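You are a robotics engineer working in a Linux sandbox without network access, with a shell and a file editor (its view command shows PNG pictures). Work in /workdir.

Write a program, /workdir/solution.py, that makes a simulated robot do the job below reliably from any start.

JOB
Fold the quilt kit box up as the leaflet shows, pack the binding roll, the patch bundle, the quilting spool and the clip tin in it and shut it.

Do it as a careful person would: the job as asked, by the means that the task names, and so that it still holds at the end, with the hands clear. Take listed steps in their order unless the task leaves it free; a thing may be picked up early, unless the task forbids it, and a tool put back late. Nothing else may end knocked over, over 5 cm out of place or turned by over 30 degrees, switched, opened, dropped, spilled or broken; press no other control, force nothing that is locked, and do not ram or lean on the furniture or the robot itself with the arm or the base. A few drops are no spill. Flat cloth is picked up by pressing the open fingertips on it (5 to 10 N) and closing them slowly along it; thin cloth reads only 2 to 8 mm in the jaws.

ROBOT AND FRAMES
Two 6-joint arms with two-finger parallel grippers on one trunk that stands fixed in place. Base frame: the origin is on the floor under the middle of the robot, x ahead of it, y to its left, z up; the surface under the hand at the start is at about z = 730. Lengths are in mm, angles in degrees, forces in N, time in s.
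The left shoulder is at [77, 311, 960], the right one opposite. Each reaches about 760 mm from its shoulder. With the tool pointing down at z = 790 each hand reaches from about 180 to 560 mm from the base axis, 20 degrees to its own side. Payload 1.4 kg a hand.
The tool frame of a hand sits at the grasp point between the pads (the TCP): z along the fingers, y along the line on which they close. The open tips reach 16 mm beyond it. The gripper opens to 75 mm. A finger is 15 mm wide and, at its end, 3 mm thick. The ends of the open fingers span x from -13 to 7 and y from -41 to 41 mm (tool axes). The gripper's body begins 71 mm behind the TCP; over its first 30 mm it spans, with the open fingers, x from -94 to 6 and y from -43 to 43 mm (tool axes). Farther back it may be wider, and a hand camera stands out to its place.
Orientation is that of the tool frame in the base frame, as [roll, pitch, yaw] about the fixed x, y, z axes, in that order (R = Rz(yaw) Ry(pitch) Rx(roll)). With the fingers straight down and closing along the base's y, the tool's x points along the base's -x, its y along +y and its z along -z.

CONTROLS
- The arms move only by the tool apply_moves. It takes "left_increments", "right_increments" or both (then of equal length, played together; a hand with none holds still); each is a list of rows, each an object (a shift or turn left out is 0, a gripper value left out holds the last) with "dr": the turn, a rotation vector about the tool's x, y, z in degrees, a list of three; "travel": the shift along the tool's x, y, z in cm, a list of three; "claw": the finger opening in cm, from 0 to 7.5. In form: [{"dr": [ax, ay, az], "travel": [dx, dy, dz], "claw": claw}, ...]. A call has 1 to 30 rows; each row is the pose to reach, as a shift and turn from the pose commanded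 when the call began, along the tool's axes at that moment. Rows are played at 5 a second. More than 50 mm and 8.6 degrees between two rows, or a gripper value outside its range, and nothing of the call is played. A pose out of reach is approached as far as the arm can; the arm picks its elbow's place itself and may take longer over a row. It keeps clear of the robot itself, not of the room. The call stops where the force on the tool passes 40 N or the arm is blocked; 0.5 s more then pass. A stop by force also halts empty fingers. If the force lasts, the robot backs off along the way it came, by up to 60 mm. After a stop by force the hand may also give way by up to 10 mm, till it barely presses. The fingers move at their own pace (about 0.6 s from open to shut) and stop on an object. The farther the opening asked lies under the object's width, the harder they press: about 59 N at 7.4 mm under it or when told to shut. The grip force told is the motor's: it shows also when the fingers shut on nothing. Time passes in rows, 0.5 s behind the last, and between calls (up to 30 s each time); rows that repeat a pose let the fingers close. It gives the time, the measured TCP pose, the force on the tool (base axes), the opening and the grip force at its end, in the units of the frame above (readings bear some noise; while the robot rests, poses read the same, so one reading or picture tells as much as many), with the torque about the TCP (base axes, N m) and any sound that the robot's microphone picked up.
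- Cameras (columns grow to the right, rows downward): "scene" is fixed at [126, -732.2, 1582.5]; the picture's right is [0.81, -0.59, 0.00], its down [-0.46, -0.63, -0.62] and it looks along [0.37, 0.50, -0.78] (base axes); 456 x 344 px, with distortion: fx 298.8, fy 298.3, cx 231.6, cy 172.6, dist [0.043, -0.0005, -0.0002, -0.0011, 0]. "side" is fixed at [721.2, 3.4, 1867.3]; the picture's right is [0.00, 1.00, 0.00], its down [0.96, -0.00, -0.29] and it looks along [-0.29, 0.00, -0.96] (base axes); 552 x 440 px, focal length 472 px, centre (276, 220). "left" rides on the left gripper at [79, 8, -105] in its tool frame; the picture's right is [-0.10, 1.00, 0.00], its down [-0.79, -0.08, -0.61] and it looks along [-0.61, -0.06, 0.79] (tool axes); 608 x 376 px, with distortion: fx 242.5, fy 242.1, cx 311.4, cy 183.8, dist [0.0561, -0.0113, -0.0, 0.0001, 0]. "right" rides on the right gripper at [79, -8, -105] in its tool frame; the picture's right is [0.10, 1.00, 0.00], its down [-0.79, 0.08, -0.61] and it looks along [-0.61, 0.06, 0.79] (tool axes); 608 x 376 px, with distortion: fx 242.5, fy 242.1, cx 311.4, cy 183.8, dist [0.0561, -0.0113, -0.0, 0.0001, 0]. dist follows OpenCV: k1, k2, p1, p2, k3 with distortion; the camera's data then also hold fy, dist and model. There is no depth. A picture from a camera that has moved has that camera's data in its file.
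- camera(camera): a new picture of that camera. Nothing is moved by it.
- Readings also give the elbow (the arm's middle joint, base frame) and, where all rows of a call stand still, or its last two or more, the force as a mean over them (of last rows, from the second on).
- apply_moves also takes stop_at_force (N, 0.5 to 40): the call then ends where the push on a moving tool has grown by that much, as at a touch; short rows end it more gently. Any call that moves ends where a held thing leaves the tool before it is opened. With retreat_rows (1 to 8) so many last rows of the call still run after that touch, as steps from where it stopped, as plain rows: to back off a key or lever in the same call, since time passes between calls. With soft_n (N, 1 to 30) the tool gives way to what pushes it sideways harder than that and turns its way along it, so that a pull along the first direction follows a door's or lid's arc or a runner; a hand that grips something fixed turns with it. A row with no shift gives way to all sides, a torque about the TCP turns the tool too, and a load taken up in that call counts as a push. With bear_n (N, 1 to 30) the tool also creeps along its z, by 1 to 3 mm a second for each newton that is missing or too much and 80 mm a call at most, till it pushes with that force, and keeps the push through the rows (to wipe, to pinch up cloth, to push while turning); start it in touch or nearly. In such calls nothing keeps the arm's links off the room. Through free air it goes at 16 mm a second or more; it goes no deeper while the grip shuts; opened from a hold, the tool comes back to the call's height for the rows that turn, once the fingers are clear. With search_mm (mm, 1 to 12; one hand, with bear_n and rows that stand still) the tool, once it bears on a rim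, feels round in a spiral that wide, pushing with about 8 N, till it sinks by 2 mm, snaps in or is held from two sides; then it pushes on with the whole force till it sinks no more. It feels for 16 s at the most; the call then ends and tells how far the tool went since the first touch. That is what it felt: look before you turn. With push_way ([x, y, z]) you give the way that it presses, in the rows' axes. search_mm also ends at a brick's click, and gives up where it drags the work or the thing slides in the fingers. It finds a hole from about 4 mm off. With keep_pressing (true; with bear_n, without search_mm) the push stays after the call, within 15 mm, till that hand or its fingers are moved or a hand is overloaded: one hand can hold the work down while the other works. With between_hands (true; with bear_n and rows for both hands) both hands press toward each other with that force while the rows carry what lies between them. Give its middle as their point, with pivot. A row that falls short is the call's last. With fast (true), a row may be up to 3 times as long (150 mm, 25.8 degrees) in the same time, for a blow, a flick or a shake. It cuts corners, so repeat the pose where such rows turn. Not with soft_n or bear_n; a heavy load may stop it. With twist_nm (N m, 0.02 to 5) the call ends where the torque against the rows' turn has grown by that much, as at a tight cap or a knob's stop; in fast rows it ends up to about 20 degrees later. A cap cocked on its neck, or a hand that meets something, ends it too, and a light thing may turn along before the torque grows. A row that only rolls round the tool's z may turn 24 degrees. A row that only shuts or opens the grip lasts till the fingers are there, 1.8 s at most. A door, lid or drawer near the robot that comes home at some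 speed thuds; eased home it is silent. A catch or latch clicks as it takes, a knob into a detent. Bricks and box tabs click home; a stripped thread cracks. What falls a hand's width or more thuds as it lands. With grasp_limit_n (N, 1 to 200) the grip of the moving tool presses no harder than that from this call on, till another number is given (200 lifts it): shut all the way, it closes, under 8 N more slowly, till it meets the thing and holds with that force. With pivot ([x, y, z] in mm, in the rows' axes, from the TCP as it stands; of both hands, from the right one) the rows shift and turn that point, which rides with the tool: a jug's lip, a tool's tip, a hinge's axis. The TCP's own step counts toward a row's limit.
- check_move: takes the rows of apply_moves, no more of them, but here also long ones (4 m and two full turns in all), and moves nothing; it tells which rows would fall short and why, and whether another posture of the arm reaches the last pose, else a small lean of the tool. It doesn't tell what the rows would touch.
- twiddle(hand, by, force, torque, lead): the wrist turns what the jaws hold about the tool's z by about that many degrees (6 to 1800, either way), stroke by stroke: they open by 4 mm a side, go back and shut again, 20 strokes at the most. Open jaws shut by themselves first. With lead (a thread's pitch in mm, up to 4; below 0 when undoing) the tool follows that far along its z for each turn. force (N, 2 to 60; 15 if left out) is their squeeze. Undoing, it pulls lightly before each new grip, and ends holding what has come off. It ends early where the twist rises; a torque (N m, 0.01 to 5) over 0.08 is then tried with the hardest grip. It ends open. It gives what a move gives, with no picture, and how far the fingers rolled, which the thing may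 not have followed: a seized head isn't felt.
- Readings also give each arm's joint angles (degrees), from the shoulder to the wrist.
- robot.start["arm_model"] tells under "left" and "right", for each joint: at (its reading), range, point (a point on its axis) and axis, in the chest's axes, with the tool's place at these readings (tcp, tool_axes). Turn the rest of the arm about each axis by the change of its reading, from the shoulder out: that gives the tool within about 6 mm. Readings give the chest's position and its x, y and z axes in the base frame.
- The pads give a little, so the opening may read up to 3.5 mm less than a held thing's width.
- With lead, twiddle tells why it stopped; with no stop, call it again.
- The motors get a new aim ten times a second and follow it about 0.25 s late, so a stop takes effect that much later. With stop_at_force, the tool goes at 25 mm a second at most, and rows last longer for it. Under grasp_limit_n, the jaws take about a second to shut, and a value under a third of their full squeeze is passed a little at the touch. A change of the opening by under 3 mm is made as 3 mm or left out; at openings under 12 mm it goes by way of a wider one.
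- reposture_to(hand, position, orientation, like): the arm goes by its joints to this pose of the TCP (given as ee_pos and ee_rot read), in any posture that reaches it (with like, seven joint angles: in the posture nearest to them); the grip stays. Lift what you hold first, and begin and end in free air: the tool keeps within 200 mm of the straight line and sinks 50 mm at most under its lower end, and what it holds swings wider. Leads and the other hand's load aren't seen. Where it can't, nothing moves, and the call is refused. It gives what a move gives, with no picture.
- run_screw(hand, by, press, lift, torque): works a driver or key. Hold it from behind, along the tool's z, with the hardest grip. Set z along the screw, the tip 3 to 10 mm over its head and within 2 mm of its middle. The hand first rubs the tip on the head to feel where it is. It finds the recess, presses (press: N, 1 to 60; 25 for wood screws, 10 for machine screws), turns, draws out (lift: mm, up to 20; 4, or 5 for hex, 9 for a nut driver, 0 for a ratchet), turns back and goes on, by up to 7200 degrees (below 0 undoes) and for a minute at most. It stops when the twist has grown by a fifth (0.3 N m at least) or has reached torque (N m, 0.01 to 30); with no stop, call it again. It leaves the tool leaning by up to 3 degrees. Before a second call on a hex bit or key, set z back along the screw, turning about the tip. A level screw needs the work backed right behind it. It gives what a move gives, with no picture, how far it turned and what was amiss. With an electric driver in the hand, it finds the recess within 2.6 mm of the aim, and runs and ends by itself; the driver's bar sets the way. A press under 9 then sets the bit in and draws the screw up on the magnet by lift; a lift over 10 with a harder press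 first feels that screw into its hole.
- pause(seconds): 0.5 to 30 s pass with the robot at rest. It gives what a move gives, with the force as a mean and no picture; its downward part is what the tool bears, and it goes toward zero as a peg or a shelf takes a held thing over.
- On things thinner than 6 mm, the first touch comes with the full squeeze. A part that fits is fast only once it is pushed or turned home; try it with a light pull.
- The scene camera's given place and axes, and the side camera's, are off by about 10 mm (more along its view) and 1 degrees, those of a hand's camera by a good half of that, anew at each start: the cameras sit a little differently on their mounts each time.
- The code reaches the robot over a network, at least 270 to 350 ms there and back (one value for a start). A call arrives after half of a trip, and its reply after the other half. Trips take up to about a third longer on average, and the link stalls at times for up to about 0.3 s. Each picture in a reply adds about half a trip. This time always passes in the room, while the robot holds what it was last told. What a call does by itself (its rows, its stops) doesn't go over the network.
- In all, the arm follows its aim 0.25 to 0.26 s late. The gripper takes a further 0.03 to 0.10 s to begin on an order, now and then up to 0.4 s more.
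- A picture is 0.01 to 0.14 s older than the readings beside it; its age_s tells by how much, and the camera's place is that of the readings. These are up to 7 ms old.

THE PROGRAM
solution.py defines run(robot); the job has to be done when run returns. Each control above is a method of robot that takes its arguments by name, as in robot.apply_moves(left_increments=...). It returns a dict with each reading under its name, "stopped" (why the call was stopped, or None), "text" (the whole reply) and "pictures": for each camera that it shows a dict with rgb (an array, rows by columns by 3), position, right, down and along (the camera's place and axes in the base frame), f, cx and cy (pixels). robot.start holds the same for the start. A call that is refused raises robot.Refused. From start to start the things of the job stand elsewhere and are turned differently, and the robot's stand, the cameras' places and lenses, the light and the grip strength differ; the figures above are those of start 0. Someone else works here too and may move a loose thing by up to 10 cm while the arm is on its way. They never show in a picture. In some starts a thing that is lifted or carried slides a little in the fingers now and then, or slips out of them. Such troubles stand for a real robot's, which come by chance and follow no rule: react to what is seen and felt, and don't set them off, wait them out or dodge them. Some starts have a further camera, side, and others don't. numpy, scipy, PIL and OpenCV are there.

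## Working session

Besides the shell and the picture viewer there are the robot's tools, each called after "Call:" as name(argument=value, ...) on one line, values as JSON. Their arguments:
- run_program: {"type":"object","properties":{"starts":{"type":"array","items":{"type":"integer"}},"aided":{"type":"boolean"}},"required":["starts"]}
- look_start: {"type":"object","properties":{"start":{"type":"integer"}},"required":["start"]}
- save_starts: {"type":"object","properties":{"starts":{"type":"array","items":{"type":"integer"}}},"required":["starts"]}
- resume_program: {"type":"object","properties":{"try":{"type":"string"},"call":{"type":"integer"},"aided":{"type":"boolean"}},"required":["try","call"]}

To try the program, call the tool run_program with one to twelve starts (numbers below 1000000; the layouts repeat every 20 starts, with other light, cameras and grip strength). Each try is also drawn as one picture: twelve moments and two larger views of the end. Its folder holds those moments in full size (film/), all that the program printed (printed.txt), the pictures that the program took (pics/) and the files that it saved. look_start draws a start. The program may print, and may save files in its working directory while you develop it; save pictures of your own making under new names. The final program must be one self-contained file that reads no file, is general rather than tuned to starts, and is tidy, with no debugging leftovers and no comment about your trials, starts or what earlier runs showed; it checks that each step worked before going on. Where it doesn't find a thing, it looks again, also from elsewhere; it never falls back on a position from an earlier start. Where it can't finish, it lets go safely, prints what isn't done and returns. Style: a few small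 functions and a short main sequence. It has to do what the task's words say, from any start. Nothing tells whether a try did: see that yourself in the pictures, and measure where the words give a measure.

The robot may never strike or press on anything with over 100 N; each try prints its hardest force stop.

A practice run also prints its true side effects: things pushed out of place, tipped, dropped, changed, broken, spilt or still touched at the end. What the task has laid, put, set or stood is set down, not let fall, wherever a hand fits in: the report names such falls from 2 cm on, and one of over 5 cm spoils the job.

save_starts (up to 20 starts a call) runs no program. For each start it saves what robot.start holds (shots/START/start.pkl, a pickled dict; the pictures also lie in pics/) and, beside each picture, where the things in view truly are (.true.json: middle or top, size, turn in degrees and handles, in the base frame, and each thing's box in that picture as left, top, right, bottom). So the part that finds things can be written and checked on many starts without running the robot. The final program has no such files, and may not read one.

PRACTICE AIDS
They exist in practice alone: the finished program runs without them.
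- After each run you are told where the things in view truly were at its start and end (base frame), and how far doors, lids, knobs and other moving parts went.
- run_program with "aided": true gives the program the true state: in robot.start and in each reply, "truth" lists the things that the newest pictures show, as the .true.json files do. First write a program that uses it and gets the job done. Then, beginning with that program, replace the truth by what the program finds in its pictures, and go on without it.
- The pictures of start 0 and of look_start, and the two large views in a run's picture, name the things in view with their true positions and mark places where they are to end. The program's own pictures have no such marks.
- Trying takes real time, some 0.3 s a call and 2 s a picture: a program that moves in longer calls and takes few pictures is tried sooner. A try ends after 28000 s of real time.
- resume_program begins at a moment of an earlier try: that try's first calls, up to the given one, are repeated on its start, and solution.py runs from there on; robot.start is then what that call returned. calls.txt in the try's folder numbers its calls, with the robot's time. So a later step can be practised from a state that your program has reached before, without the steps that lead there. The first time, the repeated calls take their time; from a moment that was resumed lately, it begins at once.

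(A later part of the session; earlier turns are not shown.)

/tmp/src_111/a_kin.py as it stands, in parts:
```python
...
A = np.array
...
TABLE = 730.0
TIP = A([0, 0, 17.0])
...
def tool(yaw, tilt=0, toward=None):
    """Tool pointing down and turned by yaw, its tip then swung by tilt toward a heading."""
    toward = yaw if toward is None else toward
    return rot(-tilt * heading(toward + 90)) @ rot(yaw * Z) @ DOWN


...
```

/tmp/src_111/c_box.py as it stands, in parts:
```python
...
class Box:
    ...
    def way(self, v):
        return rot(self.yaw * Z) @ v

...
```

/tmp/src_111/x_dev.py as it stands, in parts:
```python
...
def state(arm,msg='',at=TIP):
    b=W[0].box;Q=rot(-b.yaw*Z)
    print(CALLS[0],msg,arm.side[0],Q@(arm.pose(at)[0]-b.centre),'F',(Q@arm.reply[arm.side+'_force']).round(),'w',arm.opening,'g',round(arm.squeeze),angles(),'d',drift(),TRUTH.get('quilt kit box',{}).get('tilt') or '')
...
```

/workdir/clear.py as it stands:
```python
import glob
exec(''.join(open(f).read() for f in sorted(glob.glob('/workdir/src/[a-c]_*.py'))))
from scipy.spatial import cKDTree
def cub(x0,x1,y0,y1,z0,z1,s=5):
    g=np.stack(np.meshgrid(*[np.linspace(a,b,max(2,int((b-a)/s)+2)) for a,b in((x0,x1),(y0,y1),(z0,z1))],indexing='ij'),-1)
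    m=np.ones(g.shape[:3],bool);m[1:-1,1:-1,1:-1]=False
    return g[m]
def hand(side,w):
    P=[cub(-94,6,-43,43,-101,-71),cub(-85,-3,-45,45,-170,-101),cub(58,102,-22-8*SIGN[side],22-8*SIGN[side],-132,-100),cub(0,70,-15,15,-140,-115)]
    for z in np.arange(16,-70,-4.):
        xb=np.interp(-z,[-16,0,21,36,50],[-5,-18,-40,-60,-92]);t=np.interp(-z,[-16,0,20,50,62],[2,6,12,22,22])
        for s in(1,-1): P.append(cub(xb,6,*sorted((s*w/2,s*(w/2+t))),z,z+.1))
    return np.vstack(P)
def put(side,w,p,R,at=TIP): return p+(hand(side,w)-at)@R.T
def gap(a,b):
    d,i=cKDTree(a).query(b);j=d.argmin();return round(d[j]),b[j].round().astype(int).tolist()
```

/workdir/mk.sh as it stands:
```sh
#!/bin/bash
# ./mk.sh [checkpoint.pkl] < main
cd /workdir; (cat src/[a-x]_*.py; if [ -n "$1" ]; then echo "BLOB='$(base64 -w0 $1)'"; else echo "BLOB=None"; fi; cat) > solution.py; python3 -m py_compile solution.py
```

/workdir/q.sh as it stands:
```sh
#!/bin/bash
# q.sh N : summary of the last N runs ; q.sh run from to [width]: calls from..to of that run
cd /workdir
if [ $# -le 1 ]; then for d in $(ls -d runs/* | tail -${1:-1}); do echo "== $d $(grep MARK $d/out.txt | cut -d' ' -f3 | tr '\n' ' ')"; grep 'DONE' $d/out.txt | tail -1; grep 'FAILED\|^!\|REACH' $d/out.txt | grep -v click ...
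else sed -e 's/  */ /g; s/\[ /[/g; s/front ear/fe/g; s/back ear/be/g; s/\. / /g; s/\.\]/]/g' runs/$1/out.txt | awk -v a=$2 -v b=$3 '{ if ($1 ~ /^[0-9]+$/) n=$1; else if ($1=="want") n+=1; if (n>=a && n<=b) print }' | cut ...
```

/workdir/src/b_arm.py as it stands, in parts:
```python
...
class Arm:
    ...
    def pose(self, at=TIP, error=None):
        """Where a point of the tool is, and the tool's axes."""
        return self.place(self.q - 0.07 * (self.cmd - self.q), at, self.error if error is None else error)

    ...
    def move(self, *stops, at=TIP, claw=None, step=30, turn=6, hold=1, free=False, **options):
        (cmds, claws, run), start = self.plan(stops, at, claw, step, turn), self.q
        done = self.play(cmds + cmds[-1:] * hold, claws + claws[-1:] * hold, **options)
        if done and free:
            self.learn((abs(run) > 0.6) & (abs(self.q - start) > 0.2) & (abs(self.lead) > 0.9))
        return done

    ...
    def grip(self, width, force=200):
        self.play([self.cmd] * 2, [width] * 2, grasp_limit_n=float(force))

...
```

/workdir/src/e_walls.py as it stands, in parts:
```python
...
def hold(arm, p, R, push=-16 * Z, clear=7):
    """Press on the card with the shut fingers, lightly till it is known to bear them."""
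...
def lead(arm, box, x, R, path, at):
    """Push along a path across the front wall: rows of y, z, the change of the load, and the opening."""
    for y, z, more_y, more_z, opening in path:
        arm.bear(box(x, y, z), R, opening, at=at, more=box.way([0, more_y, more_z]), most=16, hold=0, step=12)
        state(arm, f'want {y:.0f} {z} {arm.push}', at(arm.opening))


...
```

```bash
cd /workdir && cat src/h_main.py src/x_dev.py
```

```text
def make_room(world, arm):
    """Slide the blank away from the robot till the hand gets at its near side."""
    for _ in range(4):
        lack = 246 - world.box(-125, -20, 0)[0]
        if lack < 2:
            return
        p, R = world.box(20, -70, CARD), tool(80)
        hold(arm, p, R, -9 * Z)
        for part in np.linspace(0, lack, int(lack / 15) + 3)[1:]:
            arm.move((p + part * X, R, A([3, 0, -9])), step=6)
            state(arm, f'slide {part:.0f}')
        let_go(arm)
        world.x[:2] += lack, 0
        review(world, arm)


def fold_sides(world):
    """Find the blank, draw it to where both hands reach it, and stand its sides up."""
    arm = world.right
    travel(arm, A([300, -300, 950]), tool(0), 170)
    limit = free_limit(world)
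    park(world.left)
    find_again(world, arm)
    survey(world, arm, [((-70, -30, 120), tool(75)), ((-30, 60, 110), tool(-70, 25, 10)),
                        ((-50, -70, 110), tool(10, 30, 80)), ((-30, 10, 110), tool(-30, 25, -60))])
    zero()
    make_room(world, arm)
    y = min(-220, max(world.box.centre[1], limit - 220))
    raise_flap(world, arm, 'side-', -20, 1, goal=Box([368, y], 0))
    raise_flap(world, arm, 'side+', 5, -1, goal=Box([382, y], 0))


def fold_back_ears(world):
    left, right = world.left, world.right
    lift_flap(world, right, 'inner', -25, 1, 28)
    travel(right, world.box(-20, -200, 130), tool(0))
    survey(world, left, [((-90, 190, 170), tool(-30, 10, -60)), ((-30, 170, 120), tool(30, 30, -70)),
                         ((-20, 190, 120), tool(-80, 25, -50)), ((-60, 120, 120), tool(0, 35, -90))])
    p = world.box(0, 40, CARD)
    hold(left, p, slant(left, [p], -70, 35))
    fold_ear(world, right, 'back ear+', 120, 90, 15, -70)
    fold_ear(world, right, 'back ear-', 120, 90, 15, -60)
    let_go(left)
    left.move((world.box(0, 190, 120), left.aim()[1]))


def fold_front_ears(world):
    left, right = world.left, world.right
    travel(right, world.box(0, -30, 130), tool(30, 15, 90), claw=75, grasp_limit_n=200)
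    world.loosen()
    if not world.look(right):
        find_again(world, right)
    straddle(right, world.box, -1)
    fold_ear(world, left, 'front ear-', 150, -90, 20, 37)
    release(right, -1)
    straddle(right, world.box, 1)
    fold_ear(world, left, 'front ear+', 150, -55, 20)


def fold_front(world):
    if not any(roll_front(world) for _ in range(3)):
        raise Failed('the front wall does not roll over')
    take_over(world)
    mark(world, 'over')
    lock_front(world)
    for crease in ('front', 'top', 'inner', 'side+', 'side-', 'front ear+', 'front ear-'):
        world.expect(crease, 89.5, 0.5)
    review(world, world.right)


def fold_lid_flaps(world):
    """Draw the box toward the things, and stand the lid's wings and its tuck up."""
    arm, limit = world.right, free_limit(world)
    park(world.left)
    shift_box(world, arm, Box([np.clip(world.box.centre[0], 360, 370), min(-150, limit - 145)], 0))
    leave_wall(arm)
    for wing, hand in (('wing-', -1), ('wing+', 1)):
        raise_flap(world, arm, wing, 0, hand)
    raise_flap(world, arm, 'tuck', 20, -1, 8)
    review(world, arm)


def fold_back(world):
    left, right, limit = world.left, world.right, free_limit(world)
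    shift_box(world, left, Box([np.clip(world.box.centre[0], 355, 370), min(-115, limit - 100)], 0), -60, 15)
    left.move((*left.pose(), -8 * Z))
    review(world, right)
    flatten_ear(world, -1)
    flatten_ear(world, 1)
    raise_lid(world)
    leave_wall(left)
    travel(left, world.box(0, 200, 130), tool(-30))
    review(world, right, (-60, -200, 260), -20)
    park(right)


STEPS = (fold_sides, fold_back_ears, fold_front_ears, fold_front, fold_lid_flaps, fold_back, pack, shut_lid)


import pickle,base64
np.set_printoptions(precision=1,suppress=True,linewidth=170)
LOG=[];TRUTH={}
NAMES={'front wall':'front','wall top':'top','inner wall':'inner','back wall':'back','lid':'lid','lid flap':'tuck'}
for a_,b_ in (('right','-'),('left','+')): NAMES.update({a_+' side':'side'+b_,a_+' front ear':'front ear'+b_,a_+' back ear':'back ear'+b_,a_+' lid wing':'wing'+b_})
def take(o):
    for t in o.get('truth') or []: TRUTH[NAMES.get(t['name'][14:],t['name']) if t['name'].startswith('quilt kit box') else t['name']]=dict(t,time=o.get('clock',0))
def note(arm,cmd):
    o=arm.reply;take(o);LOG.append(dict(side=arm.side,cmd=cmd,goal=arm.goal,o={k:v for k,v in o.items() if k!='pictures'}))
    ex=[l[:150] for l in o['text'].split('\n') if not l.startswith(('clock','left_','right_','chest','left joints','right joints','stops so far'))]
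    if ex: print('!',CALLS[0],arm.side,ex)
def true_box():
    t=TRUTH['quilt kit box'];b=Box(t['centre'],t['yaw']%360-180);ys=[b.yaw]
    for k in CREASES:
        if k in TRUTH:
            e=TRUTH[k];b.angle[k]=e['now']
            if e['time']==t['time'] and k in('side+','side-','front','back','top','inner','lid','tuck'): ys.append((atan(e['axis'][1],e['axis'][0])-b.yaw+45)%90-45+b.yaw)
    b.yaw=np.mean(ys);return b
SAID={}
def angles():
    ch=[k for k in CREASES if k in TRUTH and abs(TRUTH[k]['now']-SAID.get(k,0))>1.5]
    for k in ch: SAID[k]=TRUTH[k]['now']
    return ' '.join(f"{k}={SAID[k]:.0f}" for k in ch)
W=[None];CALLS=[0];DRIFT=[None]
def drift():
    if 'quilt kit box' not in TRUTH: return ''
    b=true_box();return A([*(b.centre[:2]-W[0].x[:2]),b.yaw-W[0].x[2]])-(0 if DRIFT[0] is None else DRIFT[0])
def state(arm,msg='',at=TIP):
    b=W[0].box;Q=rot(-b.yaw*Z)
    print(CALLS[0],msg,arm.side[0],Q@(arm.pose(at)[0]-b.centre),'F',(Q@arm.reply[arm.side+'_force']).round(),'w',arm.opening,'g',round(arm.squeeze),angles(),'d',drift(),TRUTH.get('quilt kit box',{}).get('tilt') or '')
def overlay(w,arm,pic,x,name):
    im=cv2.resize(pic.rgb.clip(0,255).astype('u1')[...,::-1],None,fx=2,fy=2,interpolation=cv2.INTER_CUBIC);e,a=w.camera(arm,pic,x)
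    for u,v in pic.outline(Box(x[:2],x[2],x[3:17]),e,a,1.5)[1]: cv2.circle(im,(int(2*u+1),int(2*v+1)),2,(0,0,255),-1)
    cv2.imwrite(name,im)
def seen(w,arm,pic,r):
    if r is None: print(CALLS[0],'look',arm.side[0],'none');overlay(w,arm,pic,w.x,f'v{CALLS[0]:03d}.jpg');return
    overlay(w,arm,pic,r[0],f'v{CALLS[0]:03d}.jpg')
    off=' '.join(f"{k}={a:.0f}({TRUTH[k]['now']:.0f})" for k,a in zip(CREASES,r[0][3:17]) if k in TRUTH and abs(a-TRUTH[k]['now'])>3)
    old=w.x;w.x=r[0];d=drift();w.x=old
    print(CALLS[0],'look',arm.side[0],int(r[2]),int(r[3]),r[0][:3],'moved',r[0][:3]-old[:3],'d',d,off)
def zero():
    if 'quilt kit box' in TRUTH: DRIFT[0]=None;DRIFT[0]=drift()
def mark(w,name):
    print('MARK',name,CALLS[0]);pickle.dump(dict(x=w.x,P=w.P,g=(w.right.gain,w.left.gain),call=CALLS[0],drift=DRIFT[0],extra=getattr(w,'extra',None),arms=[(a.cmd,a.goal,a.lead,a.push) for a in (w.right,w.left)]),open(f'ck_{name}.pkl','wb'))
def load(w,blob):
    d=pickle.loads(base64.b64decode(blob));w.x,w.P=d['x'],d['P'];w.right.gain,w.left.gain=d['g'];CALLS[0]+=d['call'];DRIFT[0]=d['drift'];w.extra=d.get('extra')
    w.right.error,w.left.error=w.x[17:34],w.x[34:51]
    for a,v in zip((w.right,w.left),d.get('arms',[])): a.cmd,a.goal,a.lead,a.push=v
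class Counting:
    def __init__(s,r): s.r=r;s.start=r.start;s.Refused=r.Refused
    def __getattr__(s,k):
        def f(**kw):
            CALLS[0]+=1;o=getattr(s.r,k)(**kw);take(o);return o
        return f
def run(robot):
    import sys
    out=sys.stdout;sys.stdout=open('out.txt','w');take(robot.start)
    try:
        keep=Arm.restart
        if BLOB and 'arms' in pickle.loads(base64.b64decode(BLOB)): Arm.restart=lambda s:None
        W[0]=w=World(Counting(robot));Arm.restart=keep
        if BLOB: load(w,BLOB)
        main(w)
    except Failed as e: print('FAILED',e);print('FAILED',e,file=out)
    finally: pickle.dump(LOG,open('log.pkl','wb'));sys.stdout.close();sys.stdout=out
def watch(w,n=2,s=5):
    for i in range(n):
        w.robot.pause(seconds=s);w.robot.camera(camera='scene');print('  watch',[TRUTH[k]['now'] for k in('back','lid','tuck','wing-','wing+') if k in TRUTH],w.right.clicks)
LONG={'spool':'quilting spool','roll':'binding roll','bundle':'patch bundle','tin':'clip tin'}
def shown(things):
    o=[]
    for k,(t,m) in things.items():
        T=TRUTH.get(LONG[k]);ref=A([*T['centre'][:2],T['foot_top_z'][0]]) if T else 0
        o.append(f"{k[0]}{(t.foot-ref).round().astype(int).tolist()} {m:.1f}".replace(', ',','))
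    print(CALLS[0],'view',' '.join(o))
def where(w):
    b=true_box();print({k:(((A(TRUTH[n]['centre'])-b.centre)@rot(b.yaw*Z)).round().tolist(),TRUTH[n]['yaw'],TRUTH[n]['tilt']) for k,n in LONG.items() if n in TRUTH})
def steps(w,first=0,last=99):
    for i,f in enumerate(STEPS):
        if first<=i<=last:
            f(w);w.robot.camera(camera='scene');print('DONE',f.__name__,' '.join(f"{k.replace('front ','f').replace('back ','b')}={TRUTH[k]['now']:.0f}" for k in CREASES if k in TRUTH and abs(TRUTH[k]['now'])>2))
            if f is pack: where(w)
            mark(w,str(i+1))
```

```bash
cd /workdir && ls -d runs/* | tail -14; for r in 111_start1 111_start4 113_start5 114_start5; do echo == $r; sed -e 's/  */ /g; s/\[ /[/g' runs/$r/out.txt | grep -A14 'MARK over\|left up' | cut -c1-170 | head -18; done; sed -e 's/  */ /g; s/\[ /[/g' runs/114_start5/out.txt | head -20 | cut -c1-170
```

```text
runs/108_start16
runs/109_start10
runs/109_start11
runs/109_start3
runs/110_start3
runs/111_start0
runs/111_start1
runs/111_start11
runs/111_start2
runs/111_start4
runs/111_start5
runs/112_start5
runs/113_start5
runs/114_start5
== 111_start1
281 left up l [-41. 224.1 144.6] F [4. -4. -2.] w 0.0 g 31 front=87 d [-2.7 3.9 -0.8] 
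MARK over 281
282 want 86 24 [0.1 -0.3 -2.4] r [17.5 86.3 20.2] F [-8. -2. 4.] w 33.0 g 2 front=90 top=8 inner=135 d [-1.7 4.9 -0.8] 
283 want 86 22 [0.2 -0. -1. ] r [17.3 82.9 20. ] F [-9. -3. 3.] w 26.2 g 7 top=16 d [-0.7 0.9 -0.1] 
! 284 right ['stopped in row 1 (right hand): the held thing left the tool; the commanded pose is now the measured one']
285 want 86 22 [0. 0.3 -0.2] r [18.8 83.4 22.4] F [-6. -3. 1.] w 18.7 g 4 top=30 inner=130 d [1.3 0.9 -0.1] 
286 want 86 22 [0. 0.5 0.4] r [17.8 85.4 23.5] F [-8. -4. 1.] w 14.2 g 19 top=39 inner=129 d [0.3 3.9 0.3] 
287 shut r [17.6 78.6 23.7] F [-8. -5. 1.] w 12.1 g 20 top=44 inner=127 d [0.3 2.9 0.3] 
295 hold l [-64.6 63.7 49.8] F [-1. 3. 24.] w 0.0 g 31 top=60 inner=120 d [0.3 1.9 0.3] 
296 press 18 r [20. 79. 21.4] F [3. -0. 9.] w 8.6 g 22 d [0.3 1.9 0.3] 
297 press 24 r [19.8 79.4 21. ] F [6. 2. 16.] w 8.6 g 23 top=66 inner=114 d [0.3 1.9 0.3] 
! 298 right ['heard: click, click']
298 press 28 r [19.6 79.5 19.5] F [6. 1. 19.] w 8.9 g 24 top=80 inner=100 d [0.3 1.9 0.3] 
307 hold r [-3. 75.9 51.1] F [-0. -0. 28.] w 0.0 g 41 top=90 inner=91 d [0.3 1.9 0.3] 
308 ridge r [-2.9 75.9 51.1] F [-1. -1. 29.] w 0.0 g 41 d [0.3 1.9 0.3] 
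312 look r 203 0 [383.7 -227.4 -0.8] moved [3.5 -1.8 -0.5] d [-3.1 3.7 0.8] back ear-=62(74) back ear+=66(69)
== 111_start4
279 left up l [-34. 221.8 149.2] F [4. -5. -1.] w 0.0 g 30 front=89 inner=128 d [-1.7 -1.4 1.1] 
MARK over 279
280 want 86 24 [0.1 0.8 -4.8] r [16.5 88.2 23.1] F [-9. -4. 5.] w 33.5 g 1 front=90 inner=131 d [-1.7 4.6 -0. ] 
281 want 86 22 [0.1 0.8 -3.9] r [17.4 85.7 22.4] F [-6. -4. 4.] w 26.6 g 7 top=19 d [-1.7 2.6 -0. ] 
! 282 right ['stopped in row 1 (right hand): the held thing left the tool; the commanded pose is now the measured one']
283 want 86 22 [0.2 1.1 -3.1] r [16.8 84. 22.6] F [-9. -6. 4.] w 20.2 g 7 top=30 inner=128 d [-1.7 0.6 -0. ] 
284 want 86 22 [0.3 1.4 -2.3] r [16.2 84.4 22.6] F [-9. -5. 3.] w 14.0 g 10 top=43 inner=125 d [-1.7 1.6 -0. ] 
285 shut r [16.4 78.6 22.5] F [-8. -5. 3.] w 10.8 g 20 top=49 d [-1.7 1.6 -0. ] 
293 hold l [-67.3 64.2 48.7] F [-1. 1. 25.] w 0.0 g 30 top=60 inner=120 d [-1.7 1.6 -0. ] 
294 press 18 r [18.4 79.5 21.3] F [5. 0. 12.] w 8.6 g 23 top=61 d [-1.7 1.6 -0. ] 
295 press 24 r [17.9 79.8 20.9] F [2. 1. 17.] w 8.6 g 24 top=65 inner=115 d [-1.7 1.6 -0. ] 
296 press 28 r [18.1 79.5 20.6] F [1. -1. 19.] w 8.6 g 24 top=69 inner=111 d [-1.7 1.6 -0. ] 
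! 297 right ['heard: click, click']
297 press 31 r [18.3 79.7 19. ] F [5. 0. 23.] w 9.0 g 25 top=81 inner=100 side-=89 d [-1.7 1.6 -0. ] 
306 hold r [-3. 76.6 51.3] F [-1. -1. 28.] w 0.0 g 41 top=83 inner=97 d [-1.7 1.6 -0. ] 
307 ridge r [-2.8 76.5 51. ] F [0. -0. 27.] w 0.0 g 40 top=90 inner=91 side+=89 d [-1.7 1.6 -0. ] 
== 113_start5
273 left up l [-36. 233.4 145.8] F [3. -5. -2.] w 42.2 g 0 inner=128 d [1.1 -1.8 2.3] 
MARK over 273
274 want 86 24 [0.3 0.2 -4.8] r [16.7 86.4 25.9] F [-7. -2. 6.] w 33.3 g 1 top=12 d [1.1 -1.8 1.7] 
275 want 86 22 [0.2 0.6 -4.7] r [17.9 83.4 25. ] F [-3. -1. 6.] w 26.2 g 7 top=20 d [0.1 -3.8 0.6] 
! 276 right ['stopped in row 1 (right hand): the held thing left the tool; the commanded pose is now the measured one']
277 want 86 22 [0.2 1.2 -4.6] r [17.7 82.4 25.2] F [-3. -4. 5.] w 19.8 g 8 top=31 side-=87 d [-0.9 -4.8 0.4] 
! 278 right ['stopped in row 1 (right hand): the held thing left the tool; the commanded pose is now the measured one']
279 want 86 22 [0.2 1.3 -4. ] r [17.4 85.4 23.5] F [-3. -4. 6.] w 13.4 g 6 top=46 inner=124 side+=88 d [-0.9 -0.8 -0.6] 
280 shut r [17.5 81.2 22.8] F [-5. -3. 4.] w 9.3 g 21 top=54 d [-0.9 -0.8 -0.6] 
288 hold l [-57.9 65.6 55.3] F [1. 1. 10.] w 0.0 g 47 top=58 inner=121 d [-0.9 -0.8 -0.6] 
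289 hold l [-58.1 67.3 49.5] F [-1. 2. 25.] w 0.0 g 46 d [-0.9 -0.8 -0.6] 
290 press 18 r [18.4 81.1 22.8] F [-4. -3. 15.] w 8.3 g 38 top=60 inner=120 d [-0.9 -0.8 -0.6] 
291 press 24 r [18. 81.1 23.4] F [-5. -3. 21.] w 8.3 g 38 d [-0.9 -0.8 -0.6] 
292 press 28 r [17.9 81.1 23.9] F [-2. -3. 24.] w 8.3 g 38 d [-0.9 -0.8 -0.6] 
293 press 31 r [17.9 81. 23.9] F [-3. -3. 27.] w 8.3 g 37 top=62 inner=118 d [-0.9 -0.8 -0.1] 
294 press 31 r [17.9 81. 23.8] F [-4. -3. 28.] w 8.3 g 38 d [-0.9 -0.8 -0.1] 
== 114_start5
274 want 86 24 [0.3 0. -5.3] r [16.6 86.9 28. ] F [-9. -1. 7.] w 31.0 g 1 front=90 top=13 inner=128 side-=86 front ear-=90 back ear-=72 side+=88 front ear+=90 back ear+=6
275 want 86 22 [0.2 0.3 -5.2] r [17.9 84.6 25.2] F [-6. -3. 6.] w 27.8 g 1 top=19 d [1.1 -2.8 1. ] 
276 want 86 22 [0.2 0.8 -4.8] r [18.1 83.4 23.7] F [-8. -4. 6.] w 21.1 g 8 top=29 d [0.1 -3.8 0.4] 
! 277 right ['stopped in row 2 (right hand): the held thing left the tool; the commanded pose is now the measured one']
278 want 86 22 [0.2 1. -4.1] r [17.7 85.6 23.1] F [-8. -4. 5.] w 13.4 g 3 top=50 inner=121 d [-0.9 -1.8 -0.1] 
279 shut r [17.8 80.4 22.5] F [-7. -3. 4.] w 8.3 g 35 top=57 side-=88 d [-0.9 -1.8 -0.6] 
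287 hold l [-58.2 64.9 55.6] F [-0. 1. 10.] w 0.0 g 46 top=58 d [-0.9 -1.8 -0.6] 
288 hold l [-58.4 66.8 50.1] F [-1. 1. 24.] w 0.0 g 46 d [-0.9 -1.8 -0.6] 
289 press 18 r [18.6 80.1 23. ] F [-0. -2. 16.] w 8.3 g 35 top=60 inner=120 d [-0.9 -1.8 -0.6] 
290 press 24 r [18.3 80.1 23.5] F [-4. -2. 24.] w 8.3 g 35 d [-0.9 -1.8 -0.6] 
291 press 28 r [18.3 80.2 23.8] F [-4. -3. 26.] w 8.3 g 35 top=62 inner=118 d [-0.9 -1.8 -0.1] 
292 press 31 r [18.1 80.2 23.8] F [-1. -3. 28.] w 8.6 g 36 top=65 inner=115 d [-0.9 -1.8 -0.1] 
293 press 31 r [18. 79.9 23.7] F [-1. -3. 28.] w 8.6 g 37 top=68 inner=112 d [-0.9 -1.8 -0.1] 
302 hold r [1.9 78.6 54.5] F [-1. -1. 9.] w 0.0 g 28 front=53 top=40 inner=82 side-=90 side+=90 d [6.1 1.2 -1.2] 
303 hold r [-1.1 76.3 52.9] F [1. 1. 29.] w 0.0 g 28 top=37 inner=85 d [6.1 1.2 -1.2] 
304 ridge r [-0.8 73.4 52.4] F [0. -1. 28.] w 0.0 g 28 front=57 front ear-=106 front ear+=107 d [6.1 1.2 -1.2] 
FAILED the front wall does not lock
```

```bash
cd /workdir; cat lg3.py; cat runs/114_start5/calls.txt | tail -30 | cut -c1-200
```

```text
import sys,pickle
exec(open('clear.py').read())
np.set_printoptions(precision=0,suppress=True,linewidth=170)
run,t0,t1=sys.argv[1],float(sys.argv[2]),float(sys.argv[3]);keys=sys.argv[4].split(',')
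for e in pickle.load(open(f'runs/{run}/log.pkl','rb')):
    o=e['o']
    if t0<=o['clock']<=t1:
        T={t['name'][14:] or 'box':t for t in o.get('truth',[]) if t['name'].startswith('quilt kit')};s=e['side']
        print(round(o['clock']),s[0],A(o[s+'_ee_pos']),A(o[s+'_ee_rot']),A(o[s+'_force']),*[f"{k}={T[k].get('now','')}{A(T[k]['centre'][1:])}" for k in keys if k in T])
276 532.1 s apply_moves
277 534.3 s apply_moves
278 535.3 s apply_moves
279 536.8 s apply_moves
280 538.1 s apply_moves
281 540.3 s apply_moves
282 541.4 s reposture_to
283 542.8 s apply_moves
284 544.3 s apply_moves
285 545.7 s apply_moves
286 547.1 s apply_moves
287 549.5 s apply_moves
288 551.3 s apply_moves
289 554.8 s apply_moves
290 558.0 s apply_moves
291 561.0 s apply_moves
292 564.1 s apply_moves
293 567.1 s apply_moves
294 569.5 s apply_moves
295 571.4 s apply_moves
296 574.0 s apply_moves
297 576.0 s apply_moves
298 577.7 s apply_moves
299 581.4 s apply_moves
300 582.4 s reposture_to
301 583.9 s apply_moves
302 585.7 s apply_moves
303 587.9 s apply_moves
304 596.8 s pause
305 599.6 s apply_moves
```

```bash
cd /workdir
./mk.sh runs/113_start5/ck_over.pkl <<'E'
def main(w):
    left, right, box = w.left, w.right, w.box
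    R, Q, clicks = tool(box.yaw, -12), tool(-165, 46, -86), w.clicks()
    lead(right, box, 18, R, [(86, 24, 0, 0, 33), (86, 22, 0, 1, 27), (86, 22, 0, 1, 20), (86, 22, 0, 1, 13)],
         lambda opening: TIP + opening / 2 * Y)
    right.grip(0, 20)
    state(right, 'shut')
    p = right.pose()[0]
    right.move((p, R, -6 * Z))
    ridge = A([p[0], p[1], TABLE + 54])
    beside = ridge + box.way([max(-86, 318 - ridge[0]), -14, -2])
    hold(left, beside, Q, -23 * Z, 20)
    right.move((p, R, -1 * Z))
    state(right, 'held')
    for lim in (200, 40, 30, 24, 20, 16, 20, 24, 28, 32):
        right.grip(0, lim); state(right, f'limit {lim}')
    for lim in (20, 20, 20, 16, 16, 16, 24, 24, 24):
        right.grip(13); right.grip(0, lim); state(right, f'regrip {lim}')
E
```

```text
(no output)
```

Call:
resume_program(try="113_start5", call=273, aided=true)

```text
start 5: the program ran to its end; ended at 590 s after 44 calls; force stops 0; side effects: kit box front is still touched; kit box inner is still touched; kit box roll is still touched; picture: runs/115_start5/film.png
truly, at the start (base frame, mm): quilt kit box middle [393.0, -274.0, 731.0], turned 164.0 degrees; binding roll middle [449.0, 57.0, 753.0], turned 119.0 degrees; quilt kit box inside top [392.0, -276.0, 733.0], turned 164.0 degrees; patch bundle middle [310.0, 54.0, 749.0], turned 123.0 degrees; quilting spool middle [391.0, 108.0, 755.0], turned 119.0 degrees; clip tin middle [362.0, 3.0, 747.0], turned 116.0 degrees; quilt kit box right side middle [279.0, -242.0, 731.0], turned to 0.0 degrees (shut 90.0, open 0.0); quilt kit box right front ear middle [308.0, -137.0, 731.0], turned to -0.0 degrees (shut 90.0, open 0.0); quilt kit box right back ear middle [250.0, -347.0, 731.0], turned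 to 0.0 degrees (shut 90.0, open 0.0); quilt kit box front wall middle [422.0, -169.0, 731.0], turned to -0.0 degrees (shut 90.0, open 0.0); quilt kit box back wall middle [363.0, -380.0, 731.0], turned to -0.0 degrees (shut 90.0, open 0.0); quilt kit box wall top middle [430.0, -142.0, 731.0], turned to -0.0 degrees (shut 90.0, open 0.0); quilt kit box inner wall middle [437.0, -115.0, 731.0], turned to -0.0 degrees (shut 90.0, open 0.0); quilt kit box left side middle [507.0, -306.0, 731.0], turned to 0.0 degrees (shut 90.0, open 0.0); quilt kit box right lid wing middle [230.0, -454.0, 731.0], turned to 0.0 degrees (shut 90.0, open 0.0); quilt kit box left front ear middle [537.0, -200.0, 731.0], turned to -0.0 degrees (shut 90.0, open 0.0)
truly, at the end (base frame, mm): quilt kit box middle [363.0, -269.0, 732.0], turned 180.0 degrees; binding roll middle [449.0, 57.0, 753.0], turned 119.0 degrees; quilt kit box inside top [363.0, -270.0, 733.0], turned 180.0 degrees; patch bundle middle [310.0, 54.0, 749.0], turned 123.0 degrees; quilting spool middle [391.0, 108.0, 755.0], turned 119.0 degrees; clip tin middle [362.0, 3.0, 747.0], turned 116.0 degrees; quilt kit box inner wall middle [363.0, -191.0, 757.0], turned to 96.4 degrees (shut 90.0, open 0.0); quilt kit box front wall middle [363.0, -185.0, 757.0], turned to 90.3 degrees (shut 90.0, open 0.0); quilt kit box wall top middle [363.0, -188.0, 782.0], turned to 84.1 degrees (shut 90.0, open 0.0); quilt kit box right side middle [269.0, -268.0, 757.0], turned to 89.0 degrees (shut 90.0, open 0.0); quilt kit box left side middle [457.0, -269.0, 757.0], turned to 89.0 degrees (shut 90.0, open 0.0); quilt kit box right back ear middle [296.0, -358.0, 757.0], turned to 72.3 degrees (shut 90.0, open 0.0); quilt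 kit box left back ear middle [431.0, -360.0, 757.0], turned to 68.9 degrees (shut 90.0, open 0.0); quilt kit box back wall middle [363.0, -378.0, 732.0], turned to -0.0 degrees (shut 90.0, open 0.0); parts board middle [379.0, 56.0, 734.0], turned 119.0 degrees; quilt kit box lid middle [362.0, -482.0, 731.0], turned to 0.0 degrees (shut 90.0, open 0.0)
truly, parts that move: quilt kit box right side turns from 90 (shut) to 0 (open) degrees: 0 at the start, 0 to 89 on the way, 89 at the end; quilt kit box right front ear turns from 90 (shut) to 0 (open) degrees: -0 at the start, -0 to -0 on the way, -0 at the end; quilt kit box right back ear turns from 90 (shut) to 0 (open) degrees: 0 at the start, 0 to 72.4 on the way, 72.3 at the end; quilt kit box front wall turns from 90 (shut) to 0 (open) degrees: -0 at the start, -0 to 90.6 on the way, 90.3 at the end; quilt kit box back wall turns from 90 (shut) to 0 (open) degrees: -0 at the start, -0.7 to -0 on the way, -0 at the end; quilt kit box wall top turns from 90 (shut) to 0 (open) degrees: -0 at the start, -0 to 84.1 on the way, 84.1 at the end; quilt kit box inner wall turns from 90 (shut) to 0 (open) degrees: -0 at the start, -0 to 129.4 on the way, 96.4 at the end; quilt kit box left side turns from 90 (shut) to 0 (open) degrees: 0 at the start, 0 to 89 on the way, 89 at the end
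```

```bash
cd /workdir && ./q.sh 115_start5 0 999 130
```

```text
274 want 86 24 [0.3 0.1 -4.9] r [16.7 86.4 26.5] F [-9 -2 6] w 31.4 g 5 front=90 top=12 inner=129 side-=86 be-=72 side+=88 be+=69 
275 want 86 22 [0.3 0.5 -4.9] r [17.7 83 25.4] F [-9 -4 6] w 25.9 g 7 top=20 d [-0.9 -3.8 0.4] 
! 276 right ['stopped in row 1 (right hand): the held thing left the tool; the commanded pose is now the measured one']
277 want 86 22 [0.2 1.2 -4.9] r [17.5 81.7 25.5] F [-5 -2 6] w 19.5 g 7 top=31 inner=126 d [-0.9 -4.8 -0.1] 
278 want 86 22 [0.2 1.8 -4.7] r [17.3 81.3 24.6] F [-8 -5 6] w 12.5 g 20 top=45 d [-1.9 -5.8 -0.1] 
279 shut r [17.5 78.5 23.8] F [-5 -3 4] w 9.0 g 23 top=54 inner=123 d [-1.9 -3.8 -0.6] 
287 hold l [-58 63 55.1] F [-0 1 11] w 0.0 g 46 top=59 inner=120 side-=88 d [-0.9 -2.8 -0.1] 
288 hold l [-59.6 62.7 48.5] F [1 1 24] w 0.0 g 46 d [-0.9 -2.8 -0.1] 
289 held r [17.5 78.9 22.4] F [7 1 -4] w 8.6 g 20 d [-0.9 -2.8 -0.1] 
290 limit 200 r [17.5 78.9 22.4] F [8 2 -3] w 8.6 g 20 d [-0.9 -2.8 -0.1] 
291 limit 40 r [17.5 78.9 22.4] F [6 0 -3] w 8.3 g 34 d [-0.9 -3.8 -0.1] 
292 limit 30 r [17.5 78.9 22.4] F [5 1 -3] w 8.3 g 34 d [-0.9 -3.8 -0.1] 
293 limit 24 r [17.5 78.9 22.4] F [5 1 -2] w 8.6 g 25 d [-0.9 -3.8 -0.1] 
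294 limit 20 r [17.5 78.9 22.4] F [6 1 -4] w 8.6 g 18 d [-0.9 -3.8 -0.1] 
295 limit 16 r [17.5 78.9 22.4] F [6 1 -4] w 8.6 g 19 d [-0.9 -3.8 -0.1] 
296 limit 20 r [17.5 78.9 22.4] F [6 -0 -2] w 8.6 g 19 d [-0.9 -3.8 -0.1] 
297 limit 24 r [17.5 78.9 22.4] F [5 -1 -2] w 8.6 g 23 d [-0.9 -3.8 -0.1] 
298 limit 28 r [17.6 78.9 22.4] F [5 -0 -3] w 8.6 g 24 top=61 d [-0.9 -3.8 -0.1] 
299 limit 32 r [17.6 78.9 22.4] F [5 -0 -3] w 8.6 g 29 d [-0.9 -3.8 -0.1] 
301 regrip 20 r [17.5 78.8 22.3] F [10 2 1] w 8.6 g 36 top=72 inner=109 d [-0.9 -3.8 -0.1] 
! 302 right ['heard: click, click']
303 regrip 20 r [17.3 78.4 22.2] F [8 2 0] w 9.0 g 32 top=83 inner=98 d [-0.9 -3.8 -0.1] 
305 regrip 20 r [17.3 78.5 22.1] F [6 1 1] w 9.0 g 31 d [-0.9 -3.8 -0.1] 
307 regrip 16 r [17.3 78.6 22.1] F [5 1 1] w 9.0 g 31 d [-0.9 -3.8 -0.1] 
309 regrip 16 r [17.3 78.6 22.1] F [6 1 0] w 9.0 g 32 d [-0.9 -3.8 -0.1] 
311 regrip 16 r [17.3 78.6 22.1] F [6 0 0] w 9.0 g 31 d [-0.9 -3.8 -0.1] 
313 regrip 24 r [17.3 78.6 22.1] F [5 0 0] w 9.0 g 32 d [-0.9 -3.8 -0.1] 
315 regrip 24 r [17.3 78.6 22.1] F [6 2 1] w 9.0 g 32 d [-0.9 -3.8 -0.1] 
317 regrip 24 r [17.2 78.6 22.1] F [5 1 -0] w 9.0 g 29 d [-0.9 -3.8 -0.1] 
```

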